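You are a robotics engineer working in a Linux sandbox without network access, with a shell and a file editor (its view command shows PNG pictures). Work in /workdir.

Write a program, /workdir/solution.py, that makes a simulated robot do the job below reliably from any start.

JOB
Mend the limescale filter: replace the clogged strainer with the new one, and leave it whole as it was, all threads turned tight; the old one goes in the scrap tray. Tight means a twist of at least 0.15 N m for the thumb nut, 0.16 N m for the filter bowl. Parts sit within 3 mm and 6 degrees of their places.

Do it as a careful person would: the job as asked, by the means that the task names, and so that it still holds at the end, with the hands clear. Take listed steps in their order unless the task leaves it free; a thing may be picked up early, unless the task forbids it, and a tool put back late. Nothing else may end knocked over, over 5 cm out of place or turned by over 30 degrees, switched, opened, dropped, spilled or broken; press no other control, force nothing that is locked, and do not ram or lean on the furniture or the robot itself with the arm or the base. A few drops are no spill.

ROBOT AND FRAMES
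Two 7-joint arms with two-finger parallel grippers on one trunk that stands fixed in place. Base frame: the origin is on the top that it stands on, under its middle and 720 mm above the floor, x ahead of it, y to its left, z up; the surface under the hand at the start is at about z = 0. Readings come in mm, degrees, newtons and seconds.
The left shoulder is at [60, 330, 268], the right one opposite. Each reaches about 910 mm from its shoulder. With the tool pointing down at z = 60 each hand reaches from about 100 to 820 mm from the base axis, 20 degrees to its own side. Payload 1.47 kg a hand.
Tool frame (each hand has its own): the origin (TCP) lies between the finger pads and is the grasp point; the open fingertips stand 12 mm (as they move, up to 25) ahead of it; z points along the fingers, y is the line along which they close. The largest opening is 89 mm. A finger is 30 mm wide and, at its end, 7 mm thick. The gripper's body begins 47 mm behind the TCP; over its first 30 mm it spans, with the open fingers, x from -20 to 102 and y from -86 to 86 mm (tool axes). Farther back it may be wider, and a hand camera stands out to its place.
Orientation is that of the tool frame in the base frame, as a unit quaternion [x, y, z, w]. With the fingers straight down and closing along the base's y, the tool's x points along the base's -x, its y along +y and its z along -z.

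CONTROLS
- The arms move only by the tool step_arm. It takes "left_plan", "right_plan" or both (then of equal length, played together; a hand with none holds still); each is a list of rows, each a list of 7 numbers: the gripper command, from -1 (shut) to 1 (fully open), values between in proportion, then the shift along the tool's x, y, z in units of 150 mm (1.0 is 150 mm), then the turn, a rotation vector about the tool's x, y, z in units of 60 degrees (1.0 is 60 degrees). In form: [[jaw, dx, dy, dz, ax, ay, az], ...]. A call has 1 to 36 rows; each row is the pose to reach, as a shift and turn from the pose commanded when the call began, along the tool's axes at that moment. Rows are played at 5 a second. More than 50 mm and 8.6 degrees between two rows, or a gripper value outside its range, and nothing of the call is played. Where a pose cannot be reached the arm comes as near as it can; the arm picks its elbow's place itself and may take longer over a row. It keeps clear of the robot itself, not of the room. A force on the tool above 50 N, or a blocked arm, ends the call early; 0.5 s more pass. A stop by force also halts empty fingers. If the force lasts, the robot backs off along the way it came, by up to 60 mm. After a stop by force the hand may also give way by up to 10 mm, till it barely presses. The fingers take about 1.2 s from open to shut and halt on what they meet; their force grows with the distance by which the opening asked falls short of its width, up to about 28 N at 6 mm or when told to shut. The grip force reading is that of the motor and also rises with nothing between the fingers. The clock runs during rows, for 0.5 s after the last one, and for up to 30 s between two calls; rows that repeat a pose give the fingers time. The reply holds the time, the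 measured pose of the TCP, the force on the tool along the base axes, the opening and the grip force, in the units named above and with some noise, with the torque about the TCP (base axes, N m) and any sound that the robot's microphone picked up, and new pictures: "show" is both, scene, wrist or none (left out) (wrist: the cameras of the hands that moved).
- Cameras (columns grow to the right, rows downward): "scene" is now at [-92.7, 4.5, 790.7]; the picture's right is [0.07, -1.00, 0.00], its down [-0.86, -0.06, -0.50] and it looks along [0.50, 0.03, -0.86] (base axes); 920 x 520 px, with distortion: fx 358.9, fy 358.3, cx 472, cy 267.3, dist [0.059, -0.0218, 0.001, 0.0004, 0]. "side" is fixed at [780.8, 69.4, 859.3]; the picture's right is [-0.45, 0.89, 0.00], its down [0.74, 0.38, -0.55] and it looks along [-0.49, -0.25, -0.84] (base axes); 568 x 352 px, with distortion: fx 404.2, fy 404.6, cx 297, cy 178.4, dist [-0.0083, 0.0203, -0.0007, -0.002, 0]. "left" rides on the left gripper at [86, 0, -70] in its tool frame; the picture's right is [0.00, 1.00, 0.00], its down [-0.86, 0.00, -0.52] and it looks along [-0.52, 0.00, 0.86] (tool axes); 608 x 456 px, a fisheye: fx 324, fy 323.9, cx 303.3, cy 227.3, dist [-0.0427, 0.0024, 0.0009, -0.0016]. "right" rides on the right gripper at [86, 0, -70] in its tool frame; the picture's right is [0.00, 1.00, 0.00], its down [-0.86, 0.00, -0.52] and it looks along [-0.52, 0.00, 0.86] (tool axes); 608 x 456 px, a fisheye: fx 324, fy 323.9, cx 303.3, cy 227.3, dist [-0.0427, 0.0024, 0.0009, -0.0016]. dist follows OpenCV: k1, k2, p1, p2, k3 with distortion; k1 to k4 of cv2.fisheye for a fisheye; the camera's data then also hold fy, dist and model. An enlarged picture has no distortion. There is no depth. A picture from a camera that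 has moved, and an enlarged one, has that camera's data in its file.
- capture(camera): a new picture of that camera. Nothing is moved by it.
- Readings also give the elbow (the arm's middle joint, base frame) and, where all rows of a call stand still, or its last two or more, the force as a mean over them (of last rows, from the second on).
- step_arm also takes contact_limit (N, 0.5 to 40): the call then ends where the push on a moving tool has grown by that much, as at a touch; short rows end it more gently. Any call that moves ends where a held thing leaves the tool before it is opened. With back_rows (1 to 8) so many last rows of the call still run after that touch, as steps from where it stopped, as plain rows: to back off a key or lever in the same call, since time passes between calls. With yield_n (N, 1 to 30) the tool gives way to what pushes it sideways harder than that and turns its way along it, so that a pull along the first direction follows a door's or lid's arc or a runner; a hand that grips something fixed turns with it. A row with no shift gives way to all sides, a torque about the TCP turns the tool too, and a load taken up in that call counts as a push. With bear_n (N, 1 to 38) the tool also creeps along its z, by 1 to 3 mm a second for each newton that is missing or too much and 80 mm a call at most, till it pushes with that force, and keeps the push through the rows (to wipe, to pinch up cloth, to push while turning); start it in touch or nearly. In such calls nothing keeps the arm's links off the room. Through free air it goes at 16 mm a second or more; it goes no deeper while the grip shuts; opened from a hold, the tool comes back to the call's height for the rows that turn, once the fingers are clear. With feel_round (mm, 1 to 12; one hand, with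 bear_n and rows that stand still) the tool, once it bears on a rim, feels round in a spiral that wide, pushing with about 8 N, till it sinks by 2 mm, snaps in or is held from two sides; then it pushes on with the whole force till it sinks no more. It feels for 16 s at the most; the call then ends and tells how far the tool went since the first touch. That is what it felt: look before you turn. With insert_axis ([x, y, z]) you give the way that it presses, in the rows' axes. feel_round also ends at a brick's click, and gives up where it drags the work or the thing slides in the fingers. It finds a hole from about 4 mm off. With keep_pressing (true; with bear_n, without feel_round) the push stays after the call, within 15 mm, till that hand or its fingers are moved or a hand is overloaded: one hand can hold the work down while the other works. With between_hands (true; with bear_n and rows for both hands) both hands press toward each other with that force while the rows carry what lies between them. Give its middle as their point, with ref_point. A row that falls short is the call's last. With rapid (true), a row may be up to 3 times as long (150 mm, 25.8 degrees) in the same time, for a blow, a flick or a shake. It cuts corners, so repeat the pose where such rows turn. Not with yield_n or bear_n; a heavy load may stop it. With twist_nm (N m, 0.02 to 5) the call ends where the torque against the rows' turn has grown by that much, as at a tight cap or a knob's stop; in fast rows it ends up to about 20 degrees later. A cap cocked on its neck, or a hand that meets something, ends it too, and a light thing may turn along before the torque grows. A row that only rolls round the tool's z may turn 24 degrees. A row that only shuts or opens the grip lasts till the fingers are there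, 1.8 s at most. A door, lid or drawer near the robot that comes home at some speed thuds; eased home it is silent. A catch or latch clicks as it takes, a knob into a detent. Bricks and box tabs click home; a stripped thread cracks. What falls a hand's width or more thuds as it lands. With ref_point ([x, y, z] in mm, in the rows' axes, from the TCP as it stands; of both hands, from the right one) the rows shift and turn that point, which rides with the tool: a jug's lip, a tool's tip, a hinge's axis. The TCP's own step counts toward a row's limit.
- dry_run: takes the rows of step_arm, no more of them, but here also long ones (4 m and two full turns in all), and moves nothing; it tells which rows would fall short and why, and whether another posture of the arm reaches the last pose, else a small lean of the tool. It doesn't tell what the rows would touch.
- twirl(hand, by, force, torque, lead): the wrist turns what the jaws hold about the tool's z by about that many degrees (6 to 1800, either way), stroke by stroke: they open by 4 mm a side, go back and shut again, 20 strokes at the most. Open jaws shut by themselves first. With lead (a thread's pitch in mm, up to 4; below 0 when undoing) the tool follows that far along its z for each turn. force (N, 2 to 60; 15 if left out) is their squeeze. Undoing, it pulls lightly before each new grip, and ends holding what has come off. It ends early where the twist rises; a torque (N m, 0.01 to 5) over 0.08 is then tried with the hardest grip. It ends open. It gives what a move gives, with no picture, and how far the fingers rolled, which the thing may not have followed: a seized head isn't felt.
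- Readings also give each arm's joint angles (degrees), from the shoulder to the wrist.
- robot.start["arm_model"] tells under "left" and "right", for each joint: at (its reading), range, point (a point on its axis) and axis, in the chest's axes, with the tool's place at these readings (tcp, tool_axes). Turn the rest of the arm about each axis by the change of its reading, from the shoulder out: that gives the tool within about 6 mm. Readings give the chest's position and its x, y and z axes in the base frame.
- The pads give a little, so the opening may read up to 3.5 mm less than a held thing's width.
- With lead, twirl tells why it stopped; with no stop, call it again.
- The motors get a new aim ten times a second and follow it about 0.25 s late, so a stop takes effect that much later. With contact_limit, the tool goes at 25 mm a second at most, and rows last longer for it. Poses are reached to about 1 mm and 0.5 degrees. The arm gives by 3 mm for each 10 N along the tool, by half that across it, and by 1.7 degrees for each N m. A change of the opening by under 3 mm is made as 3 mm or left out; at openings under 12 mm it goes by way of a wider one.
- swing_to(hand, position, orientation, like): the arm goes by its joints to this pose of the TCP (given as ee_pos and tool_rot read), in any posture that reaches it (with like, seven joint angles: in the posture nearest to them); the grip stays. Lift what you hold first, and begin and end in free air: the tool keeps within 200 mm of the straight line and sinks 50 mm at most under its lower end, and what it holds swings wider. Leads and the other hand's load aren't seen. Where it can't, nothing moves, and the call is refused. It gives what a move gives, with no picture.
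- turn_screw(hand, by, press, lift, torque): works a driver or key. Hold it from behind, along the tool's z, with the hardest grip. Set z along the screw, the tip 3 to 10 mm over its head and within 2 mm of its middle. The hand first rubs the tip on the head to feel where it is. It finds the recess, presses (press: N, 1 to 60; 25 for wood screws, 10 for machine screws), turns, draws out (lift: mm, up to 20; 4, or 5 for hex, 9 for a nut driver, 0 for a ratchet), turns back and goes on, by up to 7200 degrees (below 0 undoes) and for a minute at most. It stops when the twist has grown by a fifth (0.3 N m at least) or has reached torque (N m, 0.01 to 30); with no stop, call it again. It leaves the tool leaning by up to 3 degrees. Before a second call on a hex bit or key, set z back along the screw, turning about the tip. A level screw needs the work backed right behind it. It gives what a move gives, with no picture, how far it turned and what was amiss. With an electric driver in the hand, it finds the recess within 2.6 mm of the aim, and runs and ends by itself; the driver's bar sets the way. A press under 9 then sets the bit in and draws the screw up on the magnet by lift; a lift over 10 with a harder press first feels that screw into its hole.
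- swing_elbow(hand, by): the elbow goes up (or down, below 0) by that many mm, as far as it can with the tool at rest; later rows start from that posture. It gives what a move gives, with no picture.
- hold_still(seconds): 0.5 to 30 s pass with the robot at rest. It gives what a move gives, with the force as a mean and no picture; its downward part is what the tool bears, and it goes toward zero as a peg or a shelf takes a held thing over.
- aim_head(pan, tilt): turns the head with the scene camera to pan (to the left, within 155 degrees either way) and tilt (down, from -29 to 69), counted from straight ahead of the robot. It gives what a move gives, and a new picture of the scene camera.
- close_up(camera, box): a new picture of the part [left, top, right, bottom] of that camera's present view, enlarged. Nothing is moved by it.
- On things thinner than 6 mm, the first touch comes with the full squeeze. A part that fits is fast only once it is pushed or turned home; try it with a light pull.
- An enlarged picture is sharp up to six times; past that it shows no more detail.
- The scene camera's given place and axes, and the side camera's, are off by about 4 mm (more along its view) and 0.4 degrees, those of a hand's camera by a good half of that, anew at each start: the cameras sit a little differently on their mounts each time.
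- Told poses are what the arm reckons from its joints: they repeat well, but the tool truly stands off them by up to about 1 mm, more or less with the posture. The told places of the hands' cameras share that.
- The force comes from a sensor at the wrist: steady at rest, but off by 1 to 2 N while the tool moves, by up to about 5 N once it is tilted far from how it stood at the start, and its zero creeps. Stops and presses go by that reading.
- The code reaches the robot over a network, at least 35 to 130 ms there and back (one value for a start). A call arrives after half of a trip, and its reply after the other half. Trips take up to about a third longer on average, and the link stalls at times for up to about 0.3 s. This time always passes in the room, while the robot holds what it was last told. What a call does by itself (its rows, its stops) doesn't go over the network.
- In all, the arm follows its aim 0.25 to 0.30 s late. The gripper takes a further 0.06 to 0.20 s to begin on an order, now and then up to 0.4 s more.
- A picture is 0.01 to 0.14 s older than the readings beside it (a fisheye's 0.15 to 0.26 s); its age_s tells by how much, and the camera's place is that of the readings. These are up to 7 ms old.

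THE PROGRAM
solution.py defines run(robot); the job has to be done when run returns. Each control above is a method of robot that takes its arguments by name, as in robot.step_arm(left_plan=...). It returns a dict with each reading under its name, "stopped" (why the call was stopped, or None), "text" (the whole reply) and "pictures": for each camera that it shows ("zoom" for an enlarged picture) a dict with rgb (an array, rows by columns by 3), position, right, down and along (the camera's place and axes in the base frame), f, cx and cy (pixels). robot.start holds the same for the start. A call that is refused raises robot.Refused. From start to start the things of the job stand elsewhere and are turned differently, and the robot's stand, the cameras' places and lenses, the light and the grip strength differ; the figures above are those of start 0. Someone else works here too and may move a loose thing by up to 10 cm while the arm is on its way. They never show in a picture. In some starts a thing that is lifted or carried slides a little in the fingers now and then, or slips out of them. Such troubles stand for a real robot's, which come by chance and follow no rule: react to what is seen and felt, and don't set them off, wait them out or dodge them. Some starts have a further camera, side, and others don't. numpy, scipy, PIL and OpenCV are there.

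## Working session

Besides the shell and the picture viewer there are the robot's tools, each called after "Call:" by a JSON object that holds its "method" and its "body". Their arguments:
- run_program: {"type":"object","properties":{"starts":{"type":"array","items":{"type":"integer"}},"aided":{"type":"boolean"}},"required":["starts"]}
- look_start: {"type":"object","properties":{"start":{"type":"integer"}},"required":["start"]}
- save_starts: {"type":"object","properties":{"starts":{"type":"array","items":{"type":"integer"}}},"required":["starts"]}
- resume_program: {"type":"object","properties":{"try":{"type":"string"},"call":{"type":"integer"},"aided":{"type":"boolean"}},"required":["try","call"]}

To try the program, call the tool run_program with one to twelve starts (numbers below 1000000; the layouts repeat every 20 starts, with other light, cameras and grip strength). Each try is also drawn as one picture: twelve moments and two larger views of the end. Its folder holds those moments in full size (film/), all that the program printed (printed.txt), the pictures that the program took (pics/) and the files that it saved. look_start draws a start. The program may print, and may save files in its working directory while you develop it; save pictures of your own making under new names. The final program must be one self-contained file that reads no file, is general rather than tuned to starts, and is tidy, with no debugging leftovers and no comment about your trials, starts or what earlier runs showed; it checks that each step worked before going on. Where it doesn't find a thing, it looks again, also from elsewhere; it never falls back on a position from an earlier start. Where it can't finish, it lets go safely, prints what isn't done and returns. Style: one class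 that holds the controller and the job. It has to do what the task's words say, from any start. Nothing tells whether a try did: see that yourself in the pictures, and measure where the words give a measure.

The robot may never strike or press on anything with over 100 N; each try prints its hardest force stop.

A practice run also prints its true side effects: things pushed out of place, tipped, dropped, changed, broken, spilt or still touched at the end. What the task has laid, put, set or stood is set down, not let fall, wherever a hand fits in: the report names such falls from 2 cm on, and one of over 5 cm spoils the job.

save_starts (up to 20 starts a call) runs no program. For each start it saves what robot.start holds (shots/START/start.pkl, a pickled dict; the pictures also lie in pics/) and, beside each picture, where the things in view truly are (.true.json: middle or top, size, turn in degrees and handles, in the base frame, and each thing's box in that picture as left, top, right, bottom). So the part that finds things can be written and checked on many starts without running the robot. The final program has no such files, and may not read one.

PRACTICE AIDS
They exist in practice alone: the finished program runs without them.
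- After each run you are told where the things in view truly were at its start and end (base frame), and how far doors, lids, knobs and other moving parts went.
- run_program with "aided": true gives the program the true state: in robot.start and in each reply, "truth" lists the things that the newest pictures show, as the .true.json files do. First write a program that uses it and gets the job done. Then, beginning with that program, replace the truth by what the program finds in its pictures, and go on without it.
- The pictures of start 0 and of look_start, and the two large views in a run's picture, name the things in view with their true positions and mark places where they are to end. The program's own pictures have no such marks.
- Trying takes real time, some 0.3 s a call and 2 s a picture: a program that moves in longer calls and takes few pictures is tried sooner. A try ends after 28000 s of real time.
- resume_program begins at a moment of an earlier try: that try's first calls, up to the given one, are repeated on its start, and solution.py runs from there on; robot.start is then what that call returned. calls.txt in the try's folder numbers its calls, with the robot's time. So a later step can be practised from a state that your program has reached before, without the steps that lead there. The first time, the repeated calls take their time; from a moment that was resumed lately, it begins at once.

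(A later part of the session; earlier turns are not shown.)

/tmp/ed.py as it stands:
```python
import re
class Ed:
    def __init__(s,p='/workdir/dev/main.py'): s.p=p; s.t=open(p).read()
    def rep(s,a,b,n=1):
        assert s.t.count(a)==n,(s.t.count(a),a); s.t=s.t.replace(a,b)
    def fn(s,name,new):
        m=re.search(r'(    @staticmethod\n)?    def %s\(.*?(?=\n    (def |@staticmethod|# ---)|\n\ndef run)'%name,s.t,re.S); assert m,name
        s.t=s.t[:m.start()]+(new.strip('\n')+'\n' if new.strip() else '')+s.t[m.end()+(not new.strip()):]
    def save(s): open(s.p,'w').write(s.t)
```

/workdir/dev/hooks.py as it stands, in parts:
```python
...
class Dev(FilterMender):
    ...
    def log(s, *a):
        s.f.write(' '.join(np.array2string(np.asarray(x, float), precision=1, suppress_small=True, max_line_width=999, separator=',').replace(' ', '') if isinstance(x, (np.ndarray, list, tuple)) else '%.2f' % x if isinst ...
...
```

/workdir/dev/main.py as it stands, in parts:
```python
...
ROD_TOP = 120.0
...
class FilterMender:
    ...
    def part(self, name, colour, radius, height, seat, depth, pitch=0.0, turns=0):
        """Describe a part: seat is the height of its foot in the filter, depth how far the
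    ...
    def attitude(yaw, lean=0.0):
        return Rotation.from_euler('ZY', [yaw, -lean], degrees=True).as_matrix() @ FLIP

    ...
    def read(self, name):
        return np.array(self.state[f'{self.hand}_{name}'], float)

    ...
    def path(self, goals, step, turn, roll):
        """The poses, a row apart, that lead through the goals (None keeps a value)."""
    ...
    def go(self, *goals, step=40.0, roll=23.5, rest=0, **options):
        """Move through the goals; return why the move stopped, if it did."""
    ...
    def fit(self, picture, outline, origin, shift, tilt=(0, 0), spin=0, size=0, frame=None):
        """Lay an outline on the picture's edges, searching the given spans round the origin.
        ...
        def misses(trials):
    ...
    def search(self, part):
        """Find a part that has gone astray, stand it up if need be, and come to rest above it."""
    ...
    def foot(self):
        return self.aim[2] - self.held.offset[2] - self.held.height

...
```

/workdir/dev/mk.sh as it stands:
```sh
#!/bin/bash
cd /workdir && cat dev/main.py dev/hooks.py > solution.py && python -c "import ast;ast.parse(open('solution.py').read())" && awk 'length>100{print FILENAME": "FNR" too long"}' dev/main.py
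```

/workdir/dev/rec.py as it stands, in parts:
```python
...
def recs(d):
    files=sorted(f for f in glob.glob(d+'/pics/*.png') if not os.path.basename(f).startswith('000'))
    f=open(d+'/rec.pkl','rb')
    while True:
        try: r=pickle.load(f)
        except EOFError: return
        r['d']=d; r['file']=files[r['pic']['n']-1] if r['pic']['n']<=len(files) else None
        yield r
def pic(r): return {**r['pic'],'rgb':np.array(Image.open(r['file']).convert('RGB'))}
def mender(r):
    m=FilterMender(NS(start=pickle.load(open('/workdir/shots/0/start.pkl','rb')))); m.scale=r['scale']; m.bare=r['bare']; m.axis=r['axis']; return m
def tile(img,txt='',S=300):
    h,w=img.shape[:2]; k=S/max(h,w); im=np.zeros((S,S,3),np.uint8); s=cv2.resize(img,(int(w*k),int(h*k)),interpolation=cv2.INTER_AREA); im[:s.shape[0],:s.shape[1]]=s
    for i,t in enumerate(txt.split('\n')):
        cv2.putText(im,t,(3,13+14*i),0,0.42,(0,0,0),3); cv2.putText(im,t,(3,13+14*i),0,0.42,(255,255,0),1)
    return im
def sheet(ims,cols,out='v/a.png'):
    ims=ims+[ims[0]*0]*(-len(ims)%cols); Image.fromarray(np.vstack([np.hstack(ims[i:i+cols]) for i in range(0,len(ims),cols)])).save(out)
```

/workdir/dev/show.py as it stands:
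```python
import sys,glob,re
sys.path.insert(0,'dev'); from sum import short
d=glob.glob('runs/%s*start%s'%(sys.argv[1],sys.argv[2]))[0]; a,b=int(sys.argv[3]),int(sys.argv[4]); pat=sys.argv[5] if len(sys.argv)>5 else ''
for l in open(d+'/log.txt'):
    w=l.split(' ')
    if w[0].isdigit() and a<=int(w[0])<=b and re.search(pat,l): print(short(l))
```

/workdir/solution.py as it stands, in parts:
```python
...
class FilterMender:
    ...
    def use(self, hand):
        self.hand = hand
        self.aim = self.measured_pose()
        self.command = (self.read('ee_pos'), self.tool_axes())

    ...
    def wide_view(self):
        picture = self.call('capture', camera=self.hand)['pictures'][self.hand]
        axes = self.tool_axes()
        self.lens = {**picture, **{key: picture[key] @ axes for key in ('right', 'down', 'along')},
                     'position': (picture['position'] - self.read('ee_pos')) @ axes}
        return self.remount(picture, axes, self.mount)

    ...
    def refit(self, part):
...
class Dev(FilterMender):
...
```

```bash
cd /workdir && for a in "141 296 352" "155 245 302" "148 230 286"; do set -- $a; python dev/show.py 036 $1 $2 $3 "M lower_onto.*STOP|sight_axis|M lower_onto.*,(74|75|8.|11.)\..," | cut -c1-110; echo; done
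```

```text
297 M lower_onto_filter<refit t478 [244.9,148.6,136.9,69.,-0.1] F [0.5,-0.5,0.4] Mz 0.00 g 41.6 STOP the force
300 M lower_onto_filter<refit t481 [244.3,148.1,136.8,69.,0.] F [0.6,0.2,0.2] Mz 0.00 g 41.6 STOP the force on
303 M lower_onto_filter<refit t484 [246.,149.4,137.1,69.,-0.1] F [0.5,0.,1.3] Mz 0.00 g 41.6 STOP the force on
306 M lower_onto_filter<refit t486 [243.9,149.5,137.3,69.,0.] F [0.7,0.3,1.1] Mz 0.00 g 41.6 STOP the force on
309 M lower_onto_filter<refit t490 [245.7,147.7,136.8,69.,-0.1] F [-0.2,0.3,0.6] Mz 0.00 g 41.6 STOP the force
312 M lower_onto_filter<refit t492 [245.1,149.9,137.,69.,-0.1] F [0.3,0.,1.2] Mz 0.00 g 41.6 STOP the force on
315 M lower_onto_filter<refit t495 [243.,148.4,137.,69.,-0.1] F [0.4,0.,1.2] Mz 0.00 g 41.6 STOP the force on 
318 M lower_onto_filter<refit t498 [246.5,148.9,136.9,68.5,-0.2] F [0.4,0.,1.] Mz 0.00 g 41.6 STOP the force o
321 M lower_onto_filter<refit t501 [243.6,149.6,136.7,69.,0.] F [0.5,0.2,1.2] Mz -0.01 g 41.6 STOP the force o
324 M lower_onto_filter<refit t504 [244.4,146.8,136.7,69.,0.] F [0.5,0.2,1.1] Mz 0.00 g 41.6 STOP the force on
349 FIT sight_axis<lower_onto_filter filter head match 0.69 [244.7,148.2,0.] tilt [-0.,0.] err [-0.3,0.2,0.]
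352 M lower_onto_filter<refit t546 [243.9,149.8,137.8,143.6,0.] F [0.5,0.2,1.7] Mz 0.00 g 41.3 STOP the force 

246 M lower_onto_filter<refit t389 [416.1,-68.8,129.5,125.9,-0.2] F [0.3,-0.5,0.6] Mz 0.00 g 42.8 STOP the for
249 M lower_onto_filter<refit t392 [416.3,-69.7,129.2,125.9,-0.2] F [0.3,-0.4,-0.1] Mz 0.00 g 42.8 STOP the fo
252 M lower_onto_filter<refit t396 [416.4,-68.7,129.5,126.3,0.4] F [0.7,-0.8,0.3] Mz -0.01 g 42.8 STOP the for
255 M lower_onto_filter<refit t399 [415.1,-69.7,129.6,126.3,-0.1] F [3.1,-0.8,0.2] Mz -0.01 g 42.8 STOP the fo
258 M lower_onto_filter<refit t402 [416.2,-68.8,129.,126.3,-0.] F [0.1,0.1,0.2] Mz -0.01 g 42.8 STOP the force
261 M lower_onto_filter<refit t405 [415.6,-69.,129.3,126.1,-0.1] F [1.7,-2.2,0.] Mz -0.01 g 42.8 STOP the forc
264 M lower_onto_filter<refit t408 [415.3,-70.1,129.,126.3,0.] F [0.8,-0.5,0.5] Mz 0.00 g 42.8 STOP the force 
267 M lower_onto_filter<refit t411 [416.8,-68.7,129.,126.3,0.] F [0.4,-2.7,0.4] Mz 0.00 g 42.8 STOP the force 
270 M lower_onto_filter<refit t414 [415.5,-69.6,129.9,126.1,0.1] F [2.6,-1.3,-1.1] Mz -0.01 g 42.8 STOP the fo
273 M lower_onto_filter<refit t417 [416.1,-68.7,128.9,126.3,0.] F [0.,-0.2,0.7] Mz -0.01 g 42.8 STOP the force
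298 FIT sight_axis<lower_onto_filter filter head match 0.74 [417.,-70.3,0.] tilt [-0.,0.] err [-0.,0.7,0.]
301 M lower_onto_filter<refit t462 [416.7,-69.6,81.5,126.,-0.3] F [0.4,0.,0.5] Mz -0.01 g 42.8 STOP the force 

231 M lower_onto_filter<refit t369 [234.1,140.1,153.,9.8,0.1] F [-0.6,-0.5,0.3] Mz 0.00 g 41. STOP the force o
234 M lower_onto_filter<refit t372 [233.6,139.5,141.5,9.8,0.1] F [0.,-0.3,0.7] Mz 0.00 g 41. STOP the force on
237 M lower_onto_filter<refit t375 [234.4,139.6,141.3,9.9,0.] F [-2.7,-1.,1.] Mz 0.01 g 41. STOP the force on 
240 M lower_onto_filter<refit t378 [233.9,140.5,142.2,10.,-0.4] F [-2.3,-1.8,0.6] Mz 0.00 g 41. STOP the force
243 M lower_onto_filter<refit t380 [234.3,138.7,141.1,9.9,-0.1] F [-0.5,-0.8,0.8] Mz 0.02 g 41. STOP the force
246 M lower_onto_filter<refit t383 [234.6,139.8,141.1,10.2,-0.2] F [-2.4,-1.4,0.6] Mz 0.00 g 41. STOP the forc
249 M lower_onto_filter<refit t386 [233.9,140.1,141.3,9.8,0.2] F [-0.2,-0.4,0.4] Mz 0.00 g 41. STOP the force 
252 M lower_onto_filter<refit t389 [234.5,139.,141.,9.9,-0.3] F [-2.6,-0.7,0.4] Mz 0.01 g 41. STOP the force o
255 M lower_onto_filter<refit t391 [234.3,140.3,140.8,9.8,-0.1] F [-3.6,-2.7,1.9] Mz 0.00 g 41. STOP the force
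258 M lower_onto_filter<refit t394 [233.8,139.6,140.9,9.8,0.1] F [0.,-0.3,0.3] Mz 0.00 g 41. STOP the force on
283 FIT sight_axis<lower_onto_filter filter head match 0.66 [231.8,139.,0.] tilt [0.,0.] err [-0.2,0.,0.]
286 M lower_onto_filter<refit t455 [232.7,139.3,74.5,9.9,0.] F [0.1,-0.1,-0.2] Mz 0.01 g 41.
```

```bash
cd /workdir && grep -l feel_round dev/*.py runs/*/solution.py | awk -F/ '{print $2}' | cut -c1-12 | sed 's/_start.*//' | uniq | tr '\n' ' '; grep -h -B8 -A8 feel_round $(grep -l feel_round runs/*/solution.py | tail -1) | head -60; cat dev/rec.py
```

```text
base2.py exp1.py main_v1.py main_v2.py main_v3.py 006 007 008 009 010 011 012 013 014 015 016 017 018         if stopped:
            line = np.linspace([self.aim, *poses[:-1]], poses, 100).reshape(-1, 5)
            aim = line[np.linalg.norm(line - measured, axis=1).argmin()]
        if 'bear_n' in options:
            aim[2] = measured[2]
        miss = np.abs(measured - aim).max()
        give = [0, 0, 0 if stopped else GIVE * options.get('bear_n', 0)]
        self.aim, self.command = aim, (aim[:3] - give, self.attitude(*aim[3:]))
        if miss > 4 or 'feel_round' in options:
            self.use(self.hand)
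        if self.held and not self.grips(self.held):
            raise RuntimeError(f'the {self.held.name} slipped out of the fingers')
        if (miss > 12 or stopped) and not options:
            raise RuntimeError(stopped or 'the arm fell short of its pose')
        return stopped

    def trim(self):
--
        tcp = self.axis + [0, 0, part.height] - self.attitude(self.aim[3]) @ part.offset
        self.go(tcp[:2], [None, None, tcp[2] + ROD_TOP + 8], step=15, rest=2)
        end = max(tcp[2] + foot - 3, LOWEST_ON_ROD)
        for _ in range(3):
            self.to_height(end, step=5, contact_limit=4)
            if self.aim[2] < max(tcp[2] + foot, end) + 1.5:
                part.place = None
                return
            self.go([], rest=2, bear_n=8, feel_round=4)
        raise RuntimeError(f'the {part.name} does not go down over the rod')

    def tighten(self, part):
        """Screw the part, which rests on its thread, down until it is tight.

        Where it resists before it has made its turns, it has to do so in several grips running.
        """
        self.check_hold(3.5)
import pickle,glob,os,sys,numpy as np,cv2
from types import SimpleNamespace as NS
sys.path.insert(0,'/workdir/dev')
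import main
from main import *
from PIL import Image
np.set_printoptions(precision=2,suppress=True,linewidth=200)
def recs(d):
    files=sorted(f for f in glob.glob(d+'/pics/*.png') if not os.path.basename(f).startswith('000'))
    f=open(d+'/rec.pkl','rb')
    while True:
        try: r=pickle.load(f)
        except EOFError: return
        r['d']=d; r['file']=files[r['pic']['n']-1] if r['pic']['n']<=len(files) else None
        yield r
def pic(r): return {**r['pic'],'rgb':np.array(Image.open(r['file']).convert('RGB'))}
def mender(r):
    m=FilterMender(NS(start=pickle.load(open('/workdir/shots/0/start.pkl','rb')))); m.scale=r['scale']; m.bare=r['bare']; m.axis=r['axis']; return m
def tile(img,txt='',S=300):
    h,w=img.shape[:2]; k=S/max(h,w); im=np.zeros((S,S,3),np.uint8); s=cv2.resize(img,(int(w*k),int(h*k)),interpolation=cv2.INTER_AREA); im[:s.shape[0],:s.shape[1]]=s
    for i,t in enumerate(txt.split('\n')):
        cv2.putText(im,t,(3,13+14*i),0,0.42,(0,0,0),3); cv2.putText(im,t,(3,13+14*i),0,0.42,(255,255,0),1)
    return im
def sheet(ims,cols,out='v/a.png'):
    ims=ims+[ims[0]*0]*(-len(ims)%cols); Image.fromarray(np.vstack([np.hstack(ims[i:i+cols]) for i in range(0,len(ims),cols)])).save(out)
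```

```bash
cd /workdir && cat > /tmp/t5.py <<'EOF'
import sys; sys.path.insert(0,'dev')
from rec import *
from multiprocessing import Pool
import scipy.optimize as so
orig=main.differential_evolution; last={}
def de(*a,**k):
    r=orig(*a,**k); last['f']=r.fun; return r
main.differential_evolution=de
def work(d):
    out=[]; prev=None
    for r in recs(d):
        if r['kind']=='fit' and 'sight_held' in r['who']:
            if prev and prev['call']==r['call'] and r['name'] in r['truth'] and r['file']:
                a,b=prev['result'],r['result']
                if np.linalg.norm(a['point']-b['point'])>1.3 and min(a['match'],b['match'])>0.45 and r['truth'][r['name']].get('tilt',0)<3:
                    m=mender(r); p=pic(r); part=next(q for q in m.parts if q.name==r['name']); t=np.array(r['truth'][r['name']]['centre'])+[0,0,part.height/2]
                    row=[]
                    for q in (prev,r):
                        f=m.fit(p,q['outline'],q['origin'],q['shift'],**q['k']); row+=[f.match,-last['f'],((f.point-t)@r['R'])[0],f.tilt[1]]
                    out.append((d[5:],r['call'],r['name'][:6],row))
            prev=r
    return out
with Pool(8) as P: R=sum(P.map(work,[d for d in sorted(glob.glob('runs/02[3-9]*')+glob.glob('runs/03*')) if os.path.exists(d+'/rec.pkl')]),[])
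A=np.array([r[3] for r in R]); print(len(A))
for r in R[:60]: print(r[:3],np.array(r[3]))
for n,s in (('narrow',A[:,0]<0),('wide',A[:,0]>0),('match',A[:,4]>A[:,0]),('cost',A[:,5]>A[:,1])):
    e=np.abs(np.where(s,A[:,6],A[:,2])); print(n,e.mean(),(e>1.2).sum())
EOF
nproc; python /tmp/t5.py
```

```text
2
6
('031_start106', 261, 'spacer') [ 0.82  1.62 -2.08  1.46  0.79  1.65 -1.01  0.53]
('035_start120', 94, 'filter') [ 0.78  1.68  0.39 -0.5   0.86  1.71  1.4  -4.63]
('036_start146', 171, 'carbon') [ 0.61  1.33  0.26 -0.19  0.65  1.35  1.46  0.85]
('036_start148', 229, 'new st') [ 0.83  1.62 -1.78  1.46  0.79  1.66  0.3  -0.48]
('036_start149', 65, 'filter') [0.88 1.71 1.4  0.17 0.83 1.77 0.49 0.51]
('036_start155', 244, 'spacer') [ 0.9   1.7  -1.69  1.09  0.88  1.78 -0.16 -0.35]
narrow 1.26696416259252 4
wide 0.8019814915367579 2
match 1.6342659142004539 6
cost 0.8019814915367579 2
```

```bash
cd /workdir && cat > /tmp/m2.py <<'EOF'
import glob,re,numpy as np,collections
C=collections.Counter(); S=[];Fl=[]
for f in sorted(glob.glob('runs/02[1-9]*/log.txt')+glob.glob('runs/03*/log.txt')):
    L=open(f).read().split('\n'); cur=None
    for l in L:
        m=re.search(r'FIT sight_axis<lower_onto_filter filter head match \S+ \[([^\]]*)\]',l)
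        if m: cur=dict(axis=np.array(eval(m[1])),tries=[],off=None); continue
        m=re.search(r' M (\S+) t\d+ \[([^\]]*)\]',l)
        if m:
            pose=np.array(eval(m[2]))
            if cur and m[1].startswith('lower_onto'): cur['tries'].append(pose)
            elif cur:
                t=cur['tries'][1::2]
                if t and cur['name'][:5] not in('thumb','filte'):
                    C[len(t)]+=1
                    for i,p in enumerate(t):
                        d=p[:2]+cur['off']-cur['axis'][:2]; a=np.radians(p[3]); d=[d[0]*np.cos(a)+d[1]*np.sin(a),-d[0]*np.sin(a)+d[1]*np.cos(a)]
                        (S if i==len(t)-1 and len(t)<10 else Fl).append([*d,i])
                cur=None
        m=re.search(r'FIT \S*sight_held (\w+ \w+) match \S+ \[([^\]]*)\]',l)
        if m and cur and not cur['tries']: cur['off']=np.array(eval(m[2]))[:2]-pose[:2]; cur['name']=m[1]
print(sorted(C.items())); S=np.array(S);Fl=np.array(Fl)
print('ok',S[:,:2].mean(0),S[:,:2].std(0)); f=Fl[Fl[:,2]==0]; print('first fails',f[:,:2].mean(0),f[:,:2].std(0))
EOF
python /tmp/m2.py
```

```text
[(1, 95), (2, 23), (3, 2), (4, 4), (5, 6), (10, 3)]
ok [-0.2271144  -0.01812025] [0.50052154 0.43689426]
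first fails [ 0.44038937 -0.07625581] [0.65670095 0.78926136]
```

```bash
cd /workdir && cat > /tmp/e32.py <<'EOF'
import sys; sys.path.insert(0,'/tmp')
from ed import Ed
e=Ed()
e.rep('''        best = spans * differential_evolution(
            cost, [(-1, 1)] * 7, init=np.random.default_rng(0).uniform(-1, 1, (150, 7)),
            maxiter=70, tol=2e-3, recombination=0.9, vectorized=True, updating='deferred',
            polish=False, seed=0).x
''','''        result = differential_evolution(
            cost, [(-1, 1)] * 7, init=np.random.default_rng(0).uniform(-1, 1, (150, 7)),
            maxiter=70, tol=2e-3, recombination=0.9, vectorized=True, updating='deferred',
            polish=False, seed=0)
        best = spans * result.x
''')
e.rep('''        return SimpleNamespace(point=origin + frame @ best[:3], tilt=best[3:5], up=up,
                               size=self.scale + best[6], match=(misses(best[None]) < 0.35).mean())
''','''        return SimpleNamespace(
            point=origin + frame @ best[:3], tilt=best[3:5], up=up, size=self.scale + best[6],
            cost=result.fun, match=(misses(best[None]) < 0.35).mean())
''')
e.rep('''        found = max(filter(None, fits), key=lambda fit: fit.match)
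''','''        found = min(filter(None, fits), key=lambda fit: fit.cost)
''')
e.rep('''        middle = (self.axis - self.attitude(self.aim[3]) @ part.offset)[:2]
        self.go(middle, [None, None, self.aim[2] - self.foot() + ROD_TOP + 8], step=15, rest=2)
        for count in range(10):
''','''        axes = self.attitude(self.aim[3])
        self.go((self.axis - axes @ part.offset)[:2],
                [None, None, self.aim[2] - self.foot() + ROD_TOP + 8], step=15, rest=2)
        for count in range(14):
''')
e.rep('''            nudge = (1 + count / 10) * self.attitude(self.aim[3] + 180 + 137.5 * count)[:2, 0]
            self.go([None, None, self.aim[2] + 3], middle + nudge, rest=1)
''','''            nudge = (0.8 + count / 12) * self.attitude(self.aim[3] + 180 + 137.5 * count)[:, 0]
            self.go([None, None, self.aim[2] + 3], (self.axis + nudge - axes @ part.offset)[:2],
                    rest=1)
''')
e.save()
EOF
python /tmp/e32.py && dev/mk.sh; python dev/show.py 036 153 219 290 "M |SHORT.*grasp_pose|FIT fit_loose" | grep -v SHORT | cut -c1-130; python dev/show.py 036 153 221 254 SHORT | cut -c1-150 | sed -n '1,3p;11,14p'; python dev/show.py 036 153 314 345 "M |MOVED" | cut -c1-130
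```

```text
219 M travel<find_scrap_tray t357 [326.9,-105.8,189.5,145.3,-0.] F [0.,0.3,0.5] Mz -0.02 g 54.8
234 M travel<hover t362 [293.,339.8,170.2,146.,11.8] F [0.3,-0.1,0.8] Mz -0.03 g 57.6
235 M travel<hover t366 [294.1,339.6,89.4,146.,11.9] F [0.2,0.3,0.3] Mz 0.00 g 57.6
256 M grasp<take t371 [301.1,334.7,40.9,145.6,11.9] F [-0.1,0.1,0.2] Mz -0.02 g 57.6
257 M set_jaws<shut_on t373 [300.9,334.9,41.6,145.6,11.9] F [-0.1,-0.2,0.3] Mz -0.03 g 42.
258 M lift<take t376 [300.6,334.2,72.2,145.6,11.9] F [-0.3,0.,0.1] Mz -0.03 g 42.
261 M travel<lower_onto_filter t379 [215.3,144.1,189.7,146.8,0.] F [-0.6,0.,0.2] Mz -0.02 g 42.
265 M travel<set_down t392 [412.3,-18.3,170.,117.2,12.2] F [0.,0.1,0.1] Mz -0.02 g 42.
266 M travel<set_down t397 [412.5,-18.5,71.4,117.2,12.2] F [0.,-0.1,0.4] Mz -0.03 g 42.
269 M set_down<recover t399 [411.8,-18.6,44.5,117.2,11.6] F [-0.2,0.1,0.3] Mz -0.03 g 42.
270 M set_down<recover t400 [411.9,-18.7,36.4,117.2,11.6] F [0.2,-0.2,0.8] Mz -0.02 g 42. STOP the force on the tool chan
271 M set_jaws<release t402 [411.9,-18.7,36.4,117.2,11.6] F [0.,-0.3,0.4] Mz -0.02 g 54.8
272 M set_down<recover t403 [411.7,-19.2,66.7,117.2,11.6] F [-0.1,-0.4,0.6] Mz -0.02 g 54.8
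273 M rise<recover t405 [412.1,-18.5,190.3,117.1,-0.2] F [0.,0.,0.4] Mz -0.01 g 54.8
275 M travel<hover t408 [409.6,-14.6,170.,147.,-0.1] F [0.1,0.2,0.7] Mz -0.03 g 58.1
276 M travel<hover t412 [410.2,-15.2,85.8,147.,-0.1] F [0.1,0.,0.3] Mz -0.01 g 58.1
279 M grasp<take t416 [409.8,-15.1,36.3,146.9,-0.1] F [0.2,0.4,0.7] Mz -0.02 g 58.1
280 M set_jaws<shut_on t418 [409.8,-15.3,36.2,146.9,-0.1] F [0.,0.,0.5] Mz -0.02 g 42.
281 M lift<take t420 [409.2,-15.3,66.,147.,-0.1] F [-0.3,0.,0.1] Mz -0.02 g 42.
284 M travel<lower_onto_filter t424 [216.,144.7,190.2,176.6,0.2] F [-0.1,0.1,0.6] Mz -0.02 g 42.
287 M lower_onto_filter<refit t426 [215.2,143.4,164.5,176.9,-0.] F [-0.2,0.,0.2] Mz -0.01 g 42.
288 M lower_onto_filter<refit t430 [215.1,144.,74.8,176.9,0.1] F [-0.3,0.1,0.1] Mz -0.02 g 42.
289 M set_jaws<release t431 [215.,144.,74.9,176.9,0.1] F [-0.3,0.,0.2] Mz -0.02 g 55.2
290 M refit<run_step t433 [214.4,143.5,190.3,176.9,0.] F [-0.5,0.,0.6] Mz -0.01 g 54.8
221 SHORT pose_at<grasp_pose [290.,342.,40.5,56.1,0.] row 10: the arm is stretched; short by 10.0 mm and 1.0 degrees; another posture of the arm
222 SHORT pose_at<grasp_pose [290.,342.,40.5,41.1,0.] row 11: the arm is stretched; short by 10.0 mm and 1.0 degrees; another posture of the arm
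223 SHORT pose_at<grasp_pose [290.,342.,40.5,26.1,0.] row 11: the arm is stretched; short by 10.0 mm and 1.0 degrees; another posture of the arm
231 SHORT pose_at<grasp_pose [290.,342.,40.5,131.1,0.] row 6: the arm is stretched; short by 9.0 mm and 0.0 degrees; another posture of the arm r
232 SHORT pose_at<grasp_pose [290.,342.,40.5,-48.9,0.] row 13: the arm is stretched; short by 10.0 mm and 1.0 degrees; another posture of the arm
237 SHORT pose_at<grasp_pose [296.6,337.7,41.5,145.5,0.] row 2: the arm is stretched; short by 2.0 mm and 4.0 degrees; another posture of the arm r
238 SHORT pose_at<grasp_pose [296.6,337.7,41.5,130.5,0.] row 2: the arm is stretched; short by 2.0 mm and 3.0 degrees; another posture of the arm r
315 M travel<hover t484 [205.,-109.7,170.2,161.9,0.1] F [-0.1,-0.2,0.7] Mz -0.01 g 56.3
316 M travel<hover t489 [204.6,-109.8,79.6,161.9,0.1] F [-0.1,0.,0.9] Mz 0.00 g 56.3
316 MOVED carbon cartridge [205.,-110.,11.,-115.,0.] [226.,-199.,11.,-115.,0.]
324 M rise<outlooks t496 [204.1,-111.,270.8,161.5,-0.1] F [0.1,-0.1,0.2] Mz -0.01 g 56.3
326 M travel<outlooks t500 [221.8,-84.1,270.3,-13.3,0.] F [0.,-0.3,0.5] Mz -0.01 g 56.3
330 M travel<hover t502 [230.4,-200.6,169.4,-21.6,-11.9] F [-0.1,-0.3,0.4] Mz -0.02 g 56.3
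331 M travel<hover t507 [230.9,-199.8,81.,-21.7,-11.8] F [0.,-0.4,0.5] Mz -0.02 g 56.3
334 M grasp<take t511 [230.9,-201.1,29.9,-22.2,-11.8] F [-0.4,-0.1,0.7] Mz -0.02 g 56.3
335 M set_jaws<shut_on t513 [230.8,-201.1,30.1,-22.2,-11.8] F [-0.4,-0.2,0.9] Mz -0.02 g 42.5
336 M lift<take t515 [230.6,-201.,61.5,-22.2,-11.9] F [-0.2,-0.3,0.3] Mz -0.03 g 42.5
339 M travel<lower_onto_filter t520 [215.4,143.4,190.,11.8,-0.2] F [-0.1,-0.4,0.] Mz -0.02 g 42.
343 M travel<set_down t524 [314.1,-238.2,170.5,-39.,-11.8] F [-0.3,-0.1,0.3] Mz -0.02 g 42.
344 M travel<set_down t530 [314.6,-238.1,65.8,-38.9,-11.8] F [-0.3,-0.4,0.4] Mz -0.02 g 42.
```

```bash
cd /workdir && grep -h "MOVED" runs/0[23]*/log.txt | grep -E ",(1[0-9][0-9]|[89][0-9])\.\]$" | cut -c1-120 | head -40; grep -H "^END" runs/0[23]*/log.txt | grep -E ",1[0-9][0-9]\.\]" | cut -c1-330
```

```text
2 MOVED filter bowl [444.,-186.,42.,137.,99.] [433.,-191.,30.,133.,90.]
199 MOVED spacer disc [216.,144.,135.,-100.,0.] [415.,-112.,4.,39.,180.]
218 MOVED spacer disc [417.,-71.,134.,-74.,0.] [361.,7.,4.,65.,180.]
176 MOVED softener cartridge [405.,-51.,141.,-95.,0.] [364.,90.,21.,-72.,90.]
15 MOVED filter bowl [246.,-60.,69.,-111.,50.] [244.,-62.,30.,-92.,90.]
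15 MOVED filter bowl [246.,-60.,69.,-111.,50.] [229.,-62.,30.,-89.,90.]
16 MOVED filter bowl [229.,-62.,30.,-89.,90.] [232.,-62.,30.,-89.,90.]
75 MOVED filter bowl [240.,-54.,69.,157.,50.] [245.,-64.,30.,-173.,90.]
282 MOVED carbon cartridge [363.,-299.,41.,-119.,0.] [376.,-286.,21.,-35.,90.]
363 MOVED softener cartridge [359.,-98.,167.,-67.,23.] [425.,-8.,11.,16.,180.]
202 MOVED spacer disc [295.,-77.,134.,-68.,0.] [372.,-248.,4.,-11.,180.]
377 MOVED softener cartridge [274.,21.,41.,-113.,0.] [184.,-105.,21.,50.,90.]
378 MOVED softener cartridge [184.,-105.,21.,50.,90.] [73.,-238.,21.,-130.,90.]
379 MOVED softener cartridge [73.,-238.,21.,-130.,90.] [66.,-243.,21.,-128.,90.]
308 MOVED spacer disc [283.,145.,34.,-157.,0.] [297.,179.,4.,121.,180.]
159 MOVED thumb nut [406.,-51.,136.,144.,0.] [458.,83.,6.,-155.,180.]
152 MOVED softener cartridge [233.,133.,141.,-97.,0.] [264.,70.,18.,-102.,180.]
171 MOVED softener cartridge [390.,-170.,152.,-132.,180.] [390.,-169.,11.,-117.,180.]
186 MOVED softener cartridge [390.,-169.,11.,-117.,180.] [391.,-249.,11.,-118.,180.]
202 MOVED clogged strainer [416.,-71.,141.,-73.,0.] [393.,-135.,18.,10.,180.]
177 MOVED softener cartridge [406.,-51.,140.,-95.,0.] [373.,65.,11.,-38.,179.]
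152 MOVED softener cartridge [233.,135.,141.,-97.,0.] [354.,-53.,11.,165.,180.]
191 MOVED carbon cartridge [313.,-90.,140.,-54.,0.] [452.,-368.,11.,167.,180.]
229 MOVED clogged strainer [313.,-91.,141.,-56.,0.] [533.,-244.,16.,-40.,180.]
266 MOVED clogged strainer [533.,-244.,16.,-40.,180.] [530.,-248.,16.,-41.,180.]
308 MOVED softener cartridge [180.,-59.,41.,-7.,0.] [324.,66.,11.,-133.,180.]
400 MOVED filter bowl [235.,-54.,58.,-1.,0.] [274.,-130.,37.,22.,83.]
401 MOVED filter bowl [274.,-130.,37.,22.,83.] [278.,-124.,29.,27.,90.]
190 MOVED spacer disc [400.,-170.,39.,-125.,0.] [432.,-122.,6.,49.,179.]
210 MOVED spacer disc [432.,-122.,6.,49.,179.] [430.,-206.,4.,49.,180.]
382 MOVED filter bowl [356.,225.,58.,-32.,0.] [351.,249.,30.,12.,90.]
79 MOVED filter bowl [278.,-124.,29.,27.,90.] [278.,-126.,69.,27.,90.]
80 MOVED filter bowl [278.,-126.,69.,27.,90.] [265.,-4.,155.,33.,90.]
81 MOVED filter bowl [265.,-4.,155.,33.,90.] [265.,-4.,31.,33.,90.]
runs/031_start115/log.txt:END t907 filhe [417.,-71.,60.,-74.,0.] newst [505.,31.,11.,145.,0.] spadi [418.,-71.,60.,93.,180.] carca [417.,-70.,75.,-146.,0.] sofca [417.,-71.,45.,-68.,0.] thunu [449.,61.,6.,146.,0.] filbo [255.,-5.,58.,54.,0.] clost [375.,-242.,16.,-95.,0.] filsc [376.,-242.,5.,-86.,0.] scrtr [376.,-242.,13.,-86.,
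runs/031_start117/log.txt:END t1168 filhe [406.,-51.,60.,-94.,0.] newst [354.,178.,16.,-102.,0.] spadi [406.,-51.,60.,-94.,0.] carca [406.,-51.,75.,-94.,0.] sofca [405.,-51.,97.,-94.,0.] thunu [406.,79.,6.,-166.,180.] filbo [244.,20.,58.,-66.,0.] clost [406.,-51.,45.,-94.,0.] filsc [360.,-227.,5.,-86.,0.] scrtr [360.,-227.,13.,-
runs/032_start106/log.txt:END t946 filhe [233.,133.,60.,-97.,0.] newst [259.,298.,16.,-90.,0.] spadi [233.,133.,60.,-97.,0.] carca [233.,133.,75.,-97.,0.] sofca [451.,-180.,11.,-111.,180.] thunu [335.,215.,6.,93.,0.] filbo [185.,-30.,58.,5.,0.] clost [233.,133.,45.,-97.,0.] filsc [272.,-168.,5.,-106.,0.] limfi [506.,104.,133.,-9
runs/032_start115/log.txt:END t624 filhe [417.,-71.,60.,-74.,0.] newst [377.,204.,16.,-88.,0.] spadi [629.,-337.,8.,-37.,0.] carca [490.,-294.,11.,-105.,0.] sofca [414.,60.,11.,-62.,0.] thunu [310.,-145.,6.,141.,0.] filbo [255.,-5.,58.,54.,0.] clost [393.,-135.,18.,10.,180.] filsc [376.,-242.,5.,-86.,0.] scrtr [376.,-242.,13.,-8
runs/032_start117/log.txt:END t847 filhe [405.,-51.,60.,-95.,0.] newst [405.,-51.,45.,77.,0.] spadi [406.,-51.,60.,-96.,0.] carca [406.,-51.,75.,-49.,0.] sofca [405.,-50.,97.,-65.,180.] thunu [405.,-51.,114.,119.,0.] filbo [405.,-51.,84.,-88.,0.] clost [360.,-226.,16.,-115.,0.] filsc [360.,-227.,5.,-86.,0.] scrtr [360.,-227.,13.
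runs/033_start106/log.txt:END t1001 filhe [233.,134.,60.,-97.,0.] newst [259.,298.,16.,-90.,0.] spadi [233.,134.,60.,-97.,0.] carca [233.,134.,75.,-97.,0.] sofca [390.,-170.,11.,147.,180.] thunu [335.,214.,6.,93.,0.] filbo [186.,-30.,58.,6.,0.] clost [233.,134.,45.,-97.,0.] filsc [272.,-168.,5.,-106.,0.] limfi [506.,104.,133.,-9
runs/033_start111/log.txt:END t1017 filhe [313.,-90.,60.,-56.,0.] newst [199.,16.,16.,-55.,0.] spadi [304.,30.,4.,-48.,0.] carca [509.,-145.,11.,-90.,180.] sofca [179.,-91.,11.,-35.,0.] thunu [440.,-119.,6.,30.,0.] filbo [324.,-265.,58.,20.,0.] clost [517.,-279.,17.,-45.,179.] filsc [518.,-281.,5.,-35.,0.] limfi [522.,65.,133.,-
runs/034_start125/log.txt:END t754 filhe [214.,126.,60.,-78.,0.] newst [214.,127.,45.,-74.,0.] spadi [215.,126.,60.,-169.,180.] carca [214.,126.,75.,-79.,0.] sofca [214.,127.,97.,-79.,0.] thunu [214.,126.,114.,89.,0.] filbo [214.,126.,84.,36.,0.] clost [277.,-136.,16.,-108.,0.] filsc [279.,-137.,5.,-99.,0.] limfi [519.,116.,133.
```

```bash
cd /workdir && cat > /tmp/v7.py <<'EOF'
import sys; sys.path.insert(0,'dev')
from rec import *
got={}
for d in sorted(glob.glob('runs/03[1-4]*'))+sorted(glob.glob('runs/02*')):
    if not os.path.exists(d+'/rec.pkl'): continue
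    for r in recs(d):
        if r['kind']=='fit' and r['name'] in r['truth'] and r['file'] and r['name']!='filter head':
            t=r['truth'][r['name']]; tl=t.get('tilt',0)
            if (tl>170 or tl<3) and np.linalg.norm(np.array(t['centre'][:2])-r['origin'][:2])<12 and t['centre'][2]<25:
                k=(r['name'],tl>170); dist=np.linalg.norm(r['pic']['position']-r['origin'])
                if k not in got or dist<got[k][0]-20: got[k]=(dist,r)
names=sorted({k[0] for k in got if k[1]})
ims=[tile(pic(got[n,f][1])['rgb'],f"{n} {'FLIP' if f else 'up'}\n{got[n,f][1]['d'][5:]}",300) for f in (False,True) for n in names]
sheet(ims,len(names))
EOF
python /tmp/v7.py; ls v shots/0/pics
```

```text
shots/0/pics:
000_left.json
000_left.png
000_left.true.json
000_right.json
000_right.png
000_right.true.json
000_scene.json
000_scene.png
000_scene.true.json
000_side.json
000_side.png
000_side.true.json

v:
a.png
b.png
sc0.png
sc1.png
```

View /workdir/v/a.png

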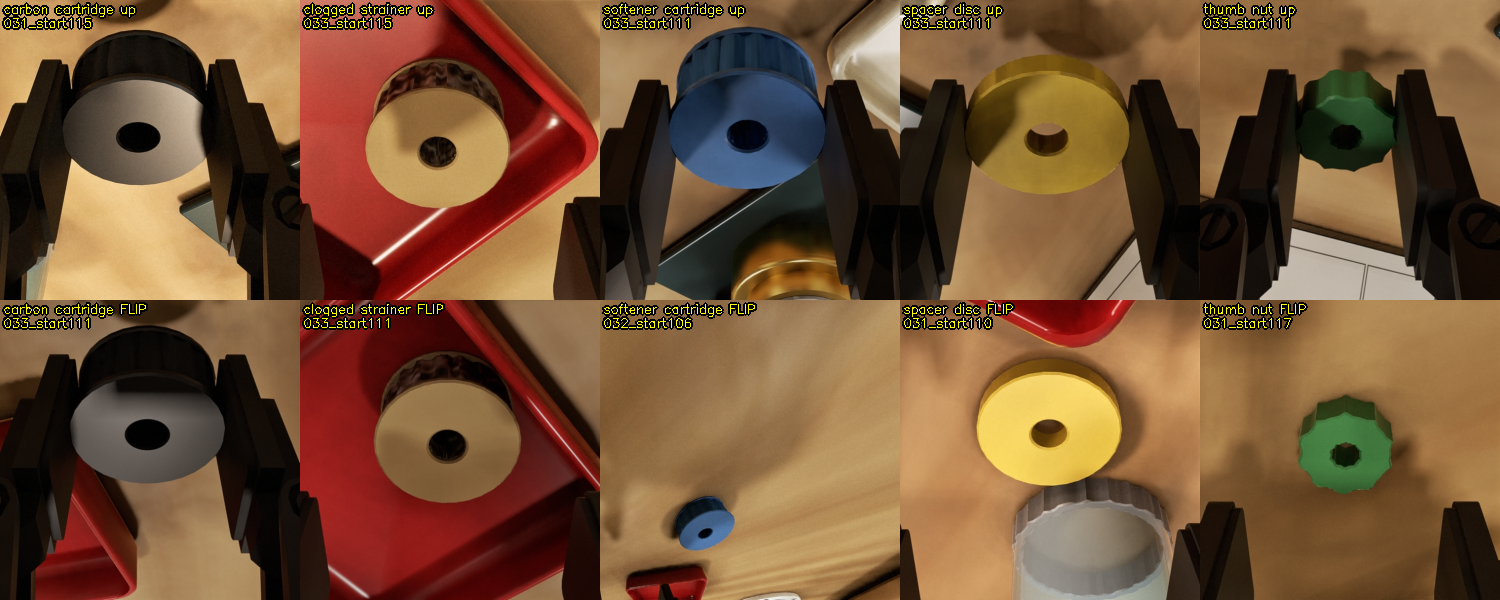

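```bash
cd /workdir && grep -E "STEP|CAL|MOVED|TROUBLE" runs/031_start117/log.txt | head -20 | cut -c1-150
```

```text
5 STEP calibrate t11
24 CAL right [1.3,2.3,0.6,0.3,0.,-0.] 100.46 [405.6,-50.1,0.]
24 STEP lay_aside filter bowl t34
60 TROUBLE DROP filter bowl [405.6,-50.1,264.,189.,0.]
61 MOVED filter bowl [405.,-50.,189.,23.,0.] [406.,-50.,90.,22.,0.]
61 TROUBLE RuntimeError('the filter bowl slipped out of the fingers')
63 STEP lay_aside filter bowl t92
94 STEP lay_aside thumb nut t135
133 MOVED filter head [406.,-50.,60.,-97.,0.] [406.,-51.,60.,-94.,0.]
158 TROUBLE DROP thumb nut [464.,65.6,190.,149.3,0.4]
159 MOVED thumb nut [406.,-51.,136.,144.,0.] [458.,83.,6.,-155.,180.]
159 TROUBLE RuntimeError('the thumb nut slipped out of the fingers')
161 STEP lay_aside thumb nut t238
184 STEP lay_aside softener cartridge t271
201 STEP lay_aside carbon cartridge t298
210 TROUBLE DROP carbon cartridge [452.8,98.1,190.,152.,0.]
211 TROUBLE RuntimeError('the carbon cartridge slipped out of the fingers')
213 STEP lay_aside carbon cartridge t317
247 STEP lay_aside spacer disc t377
264 STEP discard clogged strainer t408
```

```bash
cd /workdir && dev/mk.sh && cat > dev/res117c.py <<'EOF'

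def run(robot):
    d = Dev(robot); d.use('right'); d.wide_view(); d.scrap = np.array([359,-222,0.]); d.spares = np.array([353,186,0.]); d.head_yaw = 85
    d.mount = np.array([1.3,2.3,0.6,0.3,0,0.]); d.axis = np.array([405.6,-50.5,0.]); d.margin = 520. - d.cells[..., 0]
    d.new.place = d.spares + [0, 0, 5]; d.bowl.place = np.array([244,20.,0]); d.nut.place = np.array([406,79.,0]); d.opening = 41
    d.log(0, 'TROUBLE', 'INFO', str(d.tr.get('thumb nut')))
    try: d.refit(d.nut)
    except RuntimeError as e: print(e)
    d.log(0, 'TROUBLE', 'INFO', str(d.tr.get('thumb nut')))
EOF
cat dev/res117c.py >> solution.py
```

```text
(no output)
```

Call:
{"method": "resume_program", "body": {"try": "031_start117", "call": 184, "aided": true}}

```text
start 117: the program ran to its end; ended at 377 s after 67 calls; force stops 0; side effects: none; picture: runs/037_start117/film.png
truly, at the start (base frame, mm): filter head middle [406.0, -50.0, 60.0], turned -97.0 degrees; new strainer middle [354.0, 178.0, 16.0], turned -102.0 degrees; spacer disc middle [406.0, -50.0, 60.0], turned -97.0 degrees; carbon cartridge middle [406.0, -50.0, 75.0], turned -97.0 degrees; softener cartridge middle [406.0, -50.0, 97.0], turned -97.0 degrees; thumb nut middle [406.0, -50.0, 114.0], turned -97.0 degrees; filter bowl middle [406.0, -50.0, 84.0], turned -97.0 degrees; clogged strainer middle [406.0, -50.0, 45.0], turned -97.0 degrees; filter scrap tray top [360.0, -227.0, 5.0], turned -86.0 degrees; spares tray middle [354.0, 178.0, 8.0], turned -102.0 degrees; limescale filter leaflet middle [635.0, -20.0, 133.0], turned -91.0 degrees; scrap tray middle [360.0, -227.0, 13.0], turned -86.0 degrees
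truly, at the end (base frame, mm): filter head middle [406.0, -51.0, 60.0], turned -95.0 degrees; new strainer middle [354.0, 178.0, 16.0], turned -102.0 degrees; spacer disc middle [406.0, -51.0, 60.0], turned -95.0 degrees; carbon cartridge middle [406.0, -51.0, 75.0], turned -95.0 degrees; softener cartridge middle [406.0, -51.0, 97.0], turned -95.0 degrees; thumb nut middle [406.0, -51.0, 114.0], turned 169.0 degrees; filter bowl middle [244.0, 20.0, 58.0], turned -66.0 degrees; clogged strainer middle [406.0, -51.0, 45.0], turned -95.0 degrees; filter scrap tray top [360.0, -227.0, 5.0], turned -86.0 degrees; limescale filter leaflet middle [635.0, -20.0, 133.0], turned -91.0 degrees; scrap tray middle [360.0, -227.0, 13.0], turned -86.0 degrees; spares tray middle [354.0, 178.0, 8.0], turned -102.0 degrees
```

```bash
cd /workdir && grep -E "INFO|is_tight|M screw" runs/037_start117/log.txt | cut -c1-260
```

```text
0 TROUBLE INFO None
19 M screw<tighten t298 [405.2,-50.4,141.6,-111.,0.2] F [-3.3,-3.1,3.9] Mz 0.03 g 28.8 el [110.,-293.,559.] 
25 M screw<tighten t310 [405.4,-50.3,140.4,-110.9,0.] F [1.,0.3,-0.3] Mz -0.02 g 28.8 el [110.,-293.,559.] 
31 M screw<tighten t320 [405.4,-49.9,139.9,-110.9,-0.1] F [0.5,0.2,0.1] Mz 0.00 g 28.8 el [111.,-293.,559.] 
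37 M screw<tighten t330 [405.6,-49.5,139.3,-111.1,0.3] F [0.9,-0.9,2.6] Mz 0.02 g 28.8 el [112.,-292.,559.] 
43 M screw<tighten t340 [405.,-50.8,137.5,-111.1,0.1] F [1.1,-2.2,-0.6] Mz 0.02 g 28.5 el [111.,-292.,559.] 
49 M screw<tighten t350 [405.4,-49.9,137.,-110.9,-0.2] F [0.5,0.,-0.2] Mz 0.03 g 28.5 el [112.,-292.,559.] 
55 M screw<tighten t360 [405.5,-50.,136.,-110.9,0.] F [0.8,0.1,-0.2] Mz 0.00 g 28.5 el [112.,-292.,559.] 
61 M screw<tighten t372 [405.3,-49.9,135.6,62.9,-0.] F [1.,0.9,-0.1] Mz -0.16 g 28. el [113.,-292.,559.] STOP 20 (right hand): the torque grew by the amount asked; the commanded pose is now the m
62 M is_tight<tighten t373 [405.3,-49.9,135.6,61.1,-0.1] F [0.8,0.1,-0.1] Mz 0.42 g 28.5 el [113.,-292.,559.] 
0 TROUBLE INFO {'name': 'thumb nut', 'centre': [406.0, -51.0, 114.0], 'size': [29.0, 29.0, 12.0], 'yaw': 169.0, 'tilt': 180, 'foot_top_z': [108.0, 120.0]}
```

```bash
cd /workdir && sed -n '60,64p' runs/037_start117/calls.txt | cut -c1-400; ls runs/037_start117/pics | tail -4; df -h /workdir | tail -1; du -sh runs; python -m pyflakes dev/main.py 2>&1 | head; python -m pycodestyle --max-line-length=100 dev/main.py 2>&1 | head -5
```

```text
60 87.2 s dry_run
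61 89.4 s step_arm
62 90.8 s step_arm
63 91.7 s step_arm
64 91.8 s dry_run
237_zoom.json
237_zoom.png
291_zoom.json
291_zoom.png
/dev/vda        252G  6.1G   76G   8% /
4.6G	runs
python3.13: No module named pyflakes
python3.13: No module named pycodestyle
```

```bash
cd /workdir && cat > /tmp/e33.py <<'EOF'
import sys; sys.path.insert(0,'/tmp')
from ed import Ed
e=Ed()
e.rep('''        tool's frame) and tilt tell how it sits in the fingers.
''','''        tool's frame) and tilt tell how it sits in the fingers, twist how hard it was tightened.
''')
e.rep("place=None, last=None, offset=None, tilt=0.0)","place=None, last=None, offset=None, tilt=0.0, twist=0.0)")
e.rep('''            twists.append(self.read('moment')[2])
''','''            twists.append(self.read('moment')[2])
            self.held.twist = max(twists)
''')
e.rep('''            print('The filter is mended.')
''','''            print(f'The filter is mended. The thumb nut was tightened to {self.nut.twist:.2f} N m, '
                  f'the filter bowl to {self.bowl.twist:.2f} N m.')
''')
e.save()
EOF
python /tmp/e33.py && dev/mk.sh && cp dev/main.py solution.py && cp dev/main.py dev/main_v9.py && python -c "
import solution, re
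s=open('solution.py').read()
for n in re.findall(r'def (\w+)',s)+re.findall(r'^([A-Z_]+)',s,re.M):
    if len(re.findall(r'\b'+n+r'\b',s))<2: print('unused',n)
print('truth' in s, 'open(' in s)"
```

```text
unused __init__
unused run
unused L
False False
```

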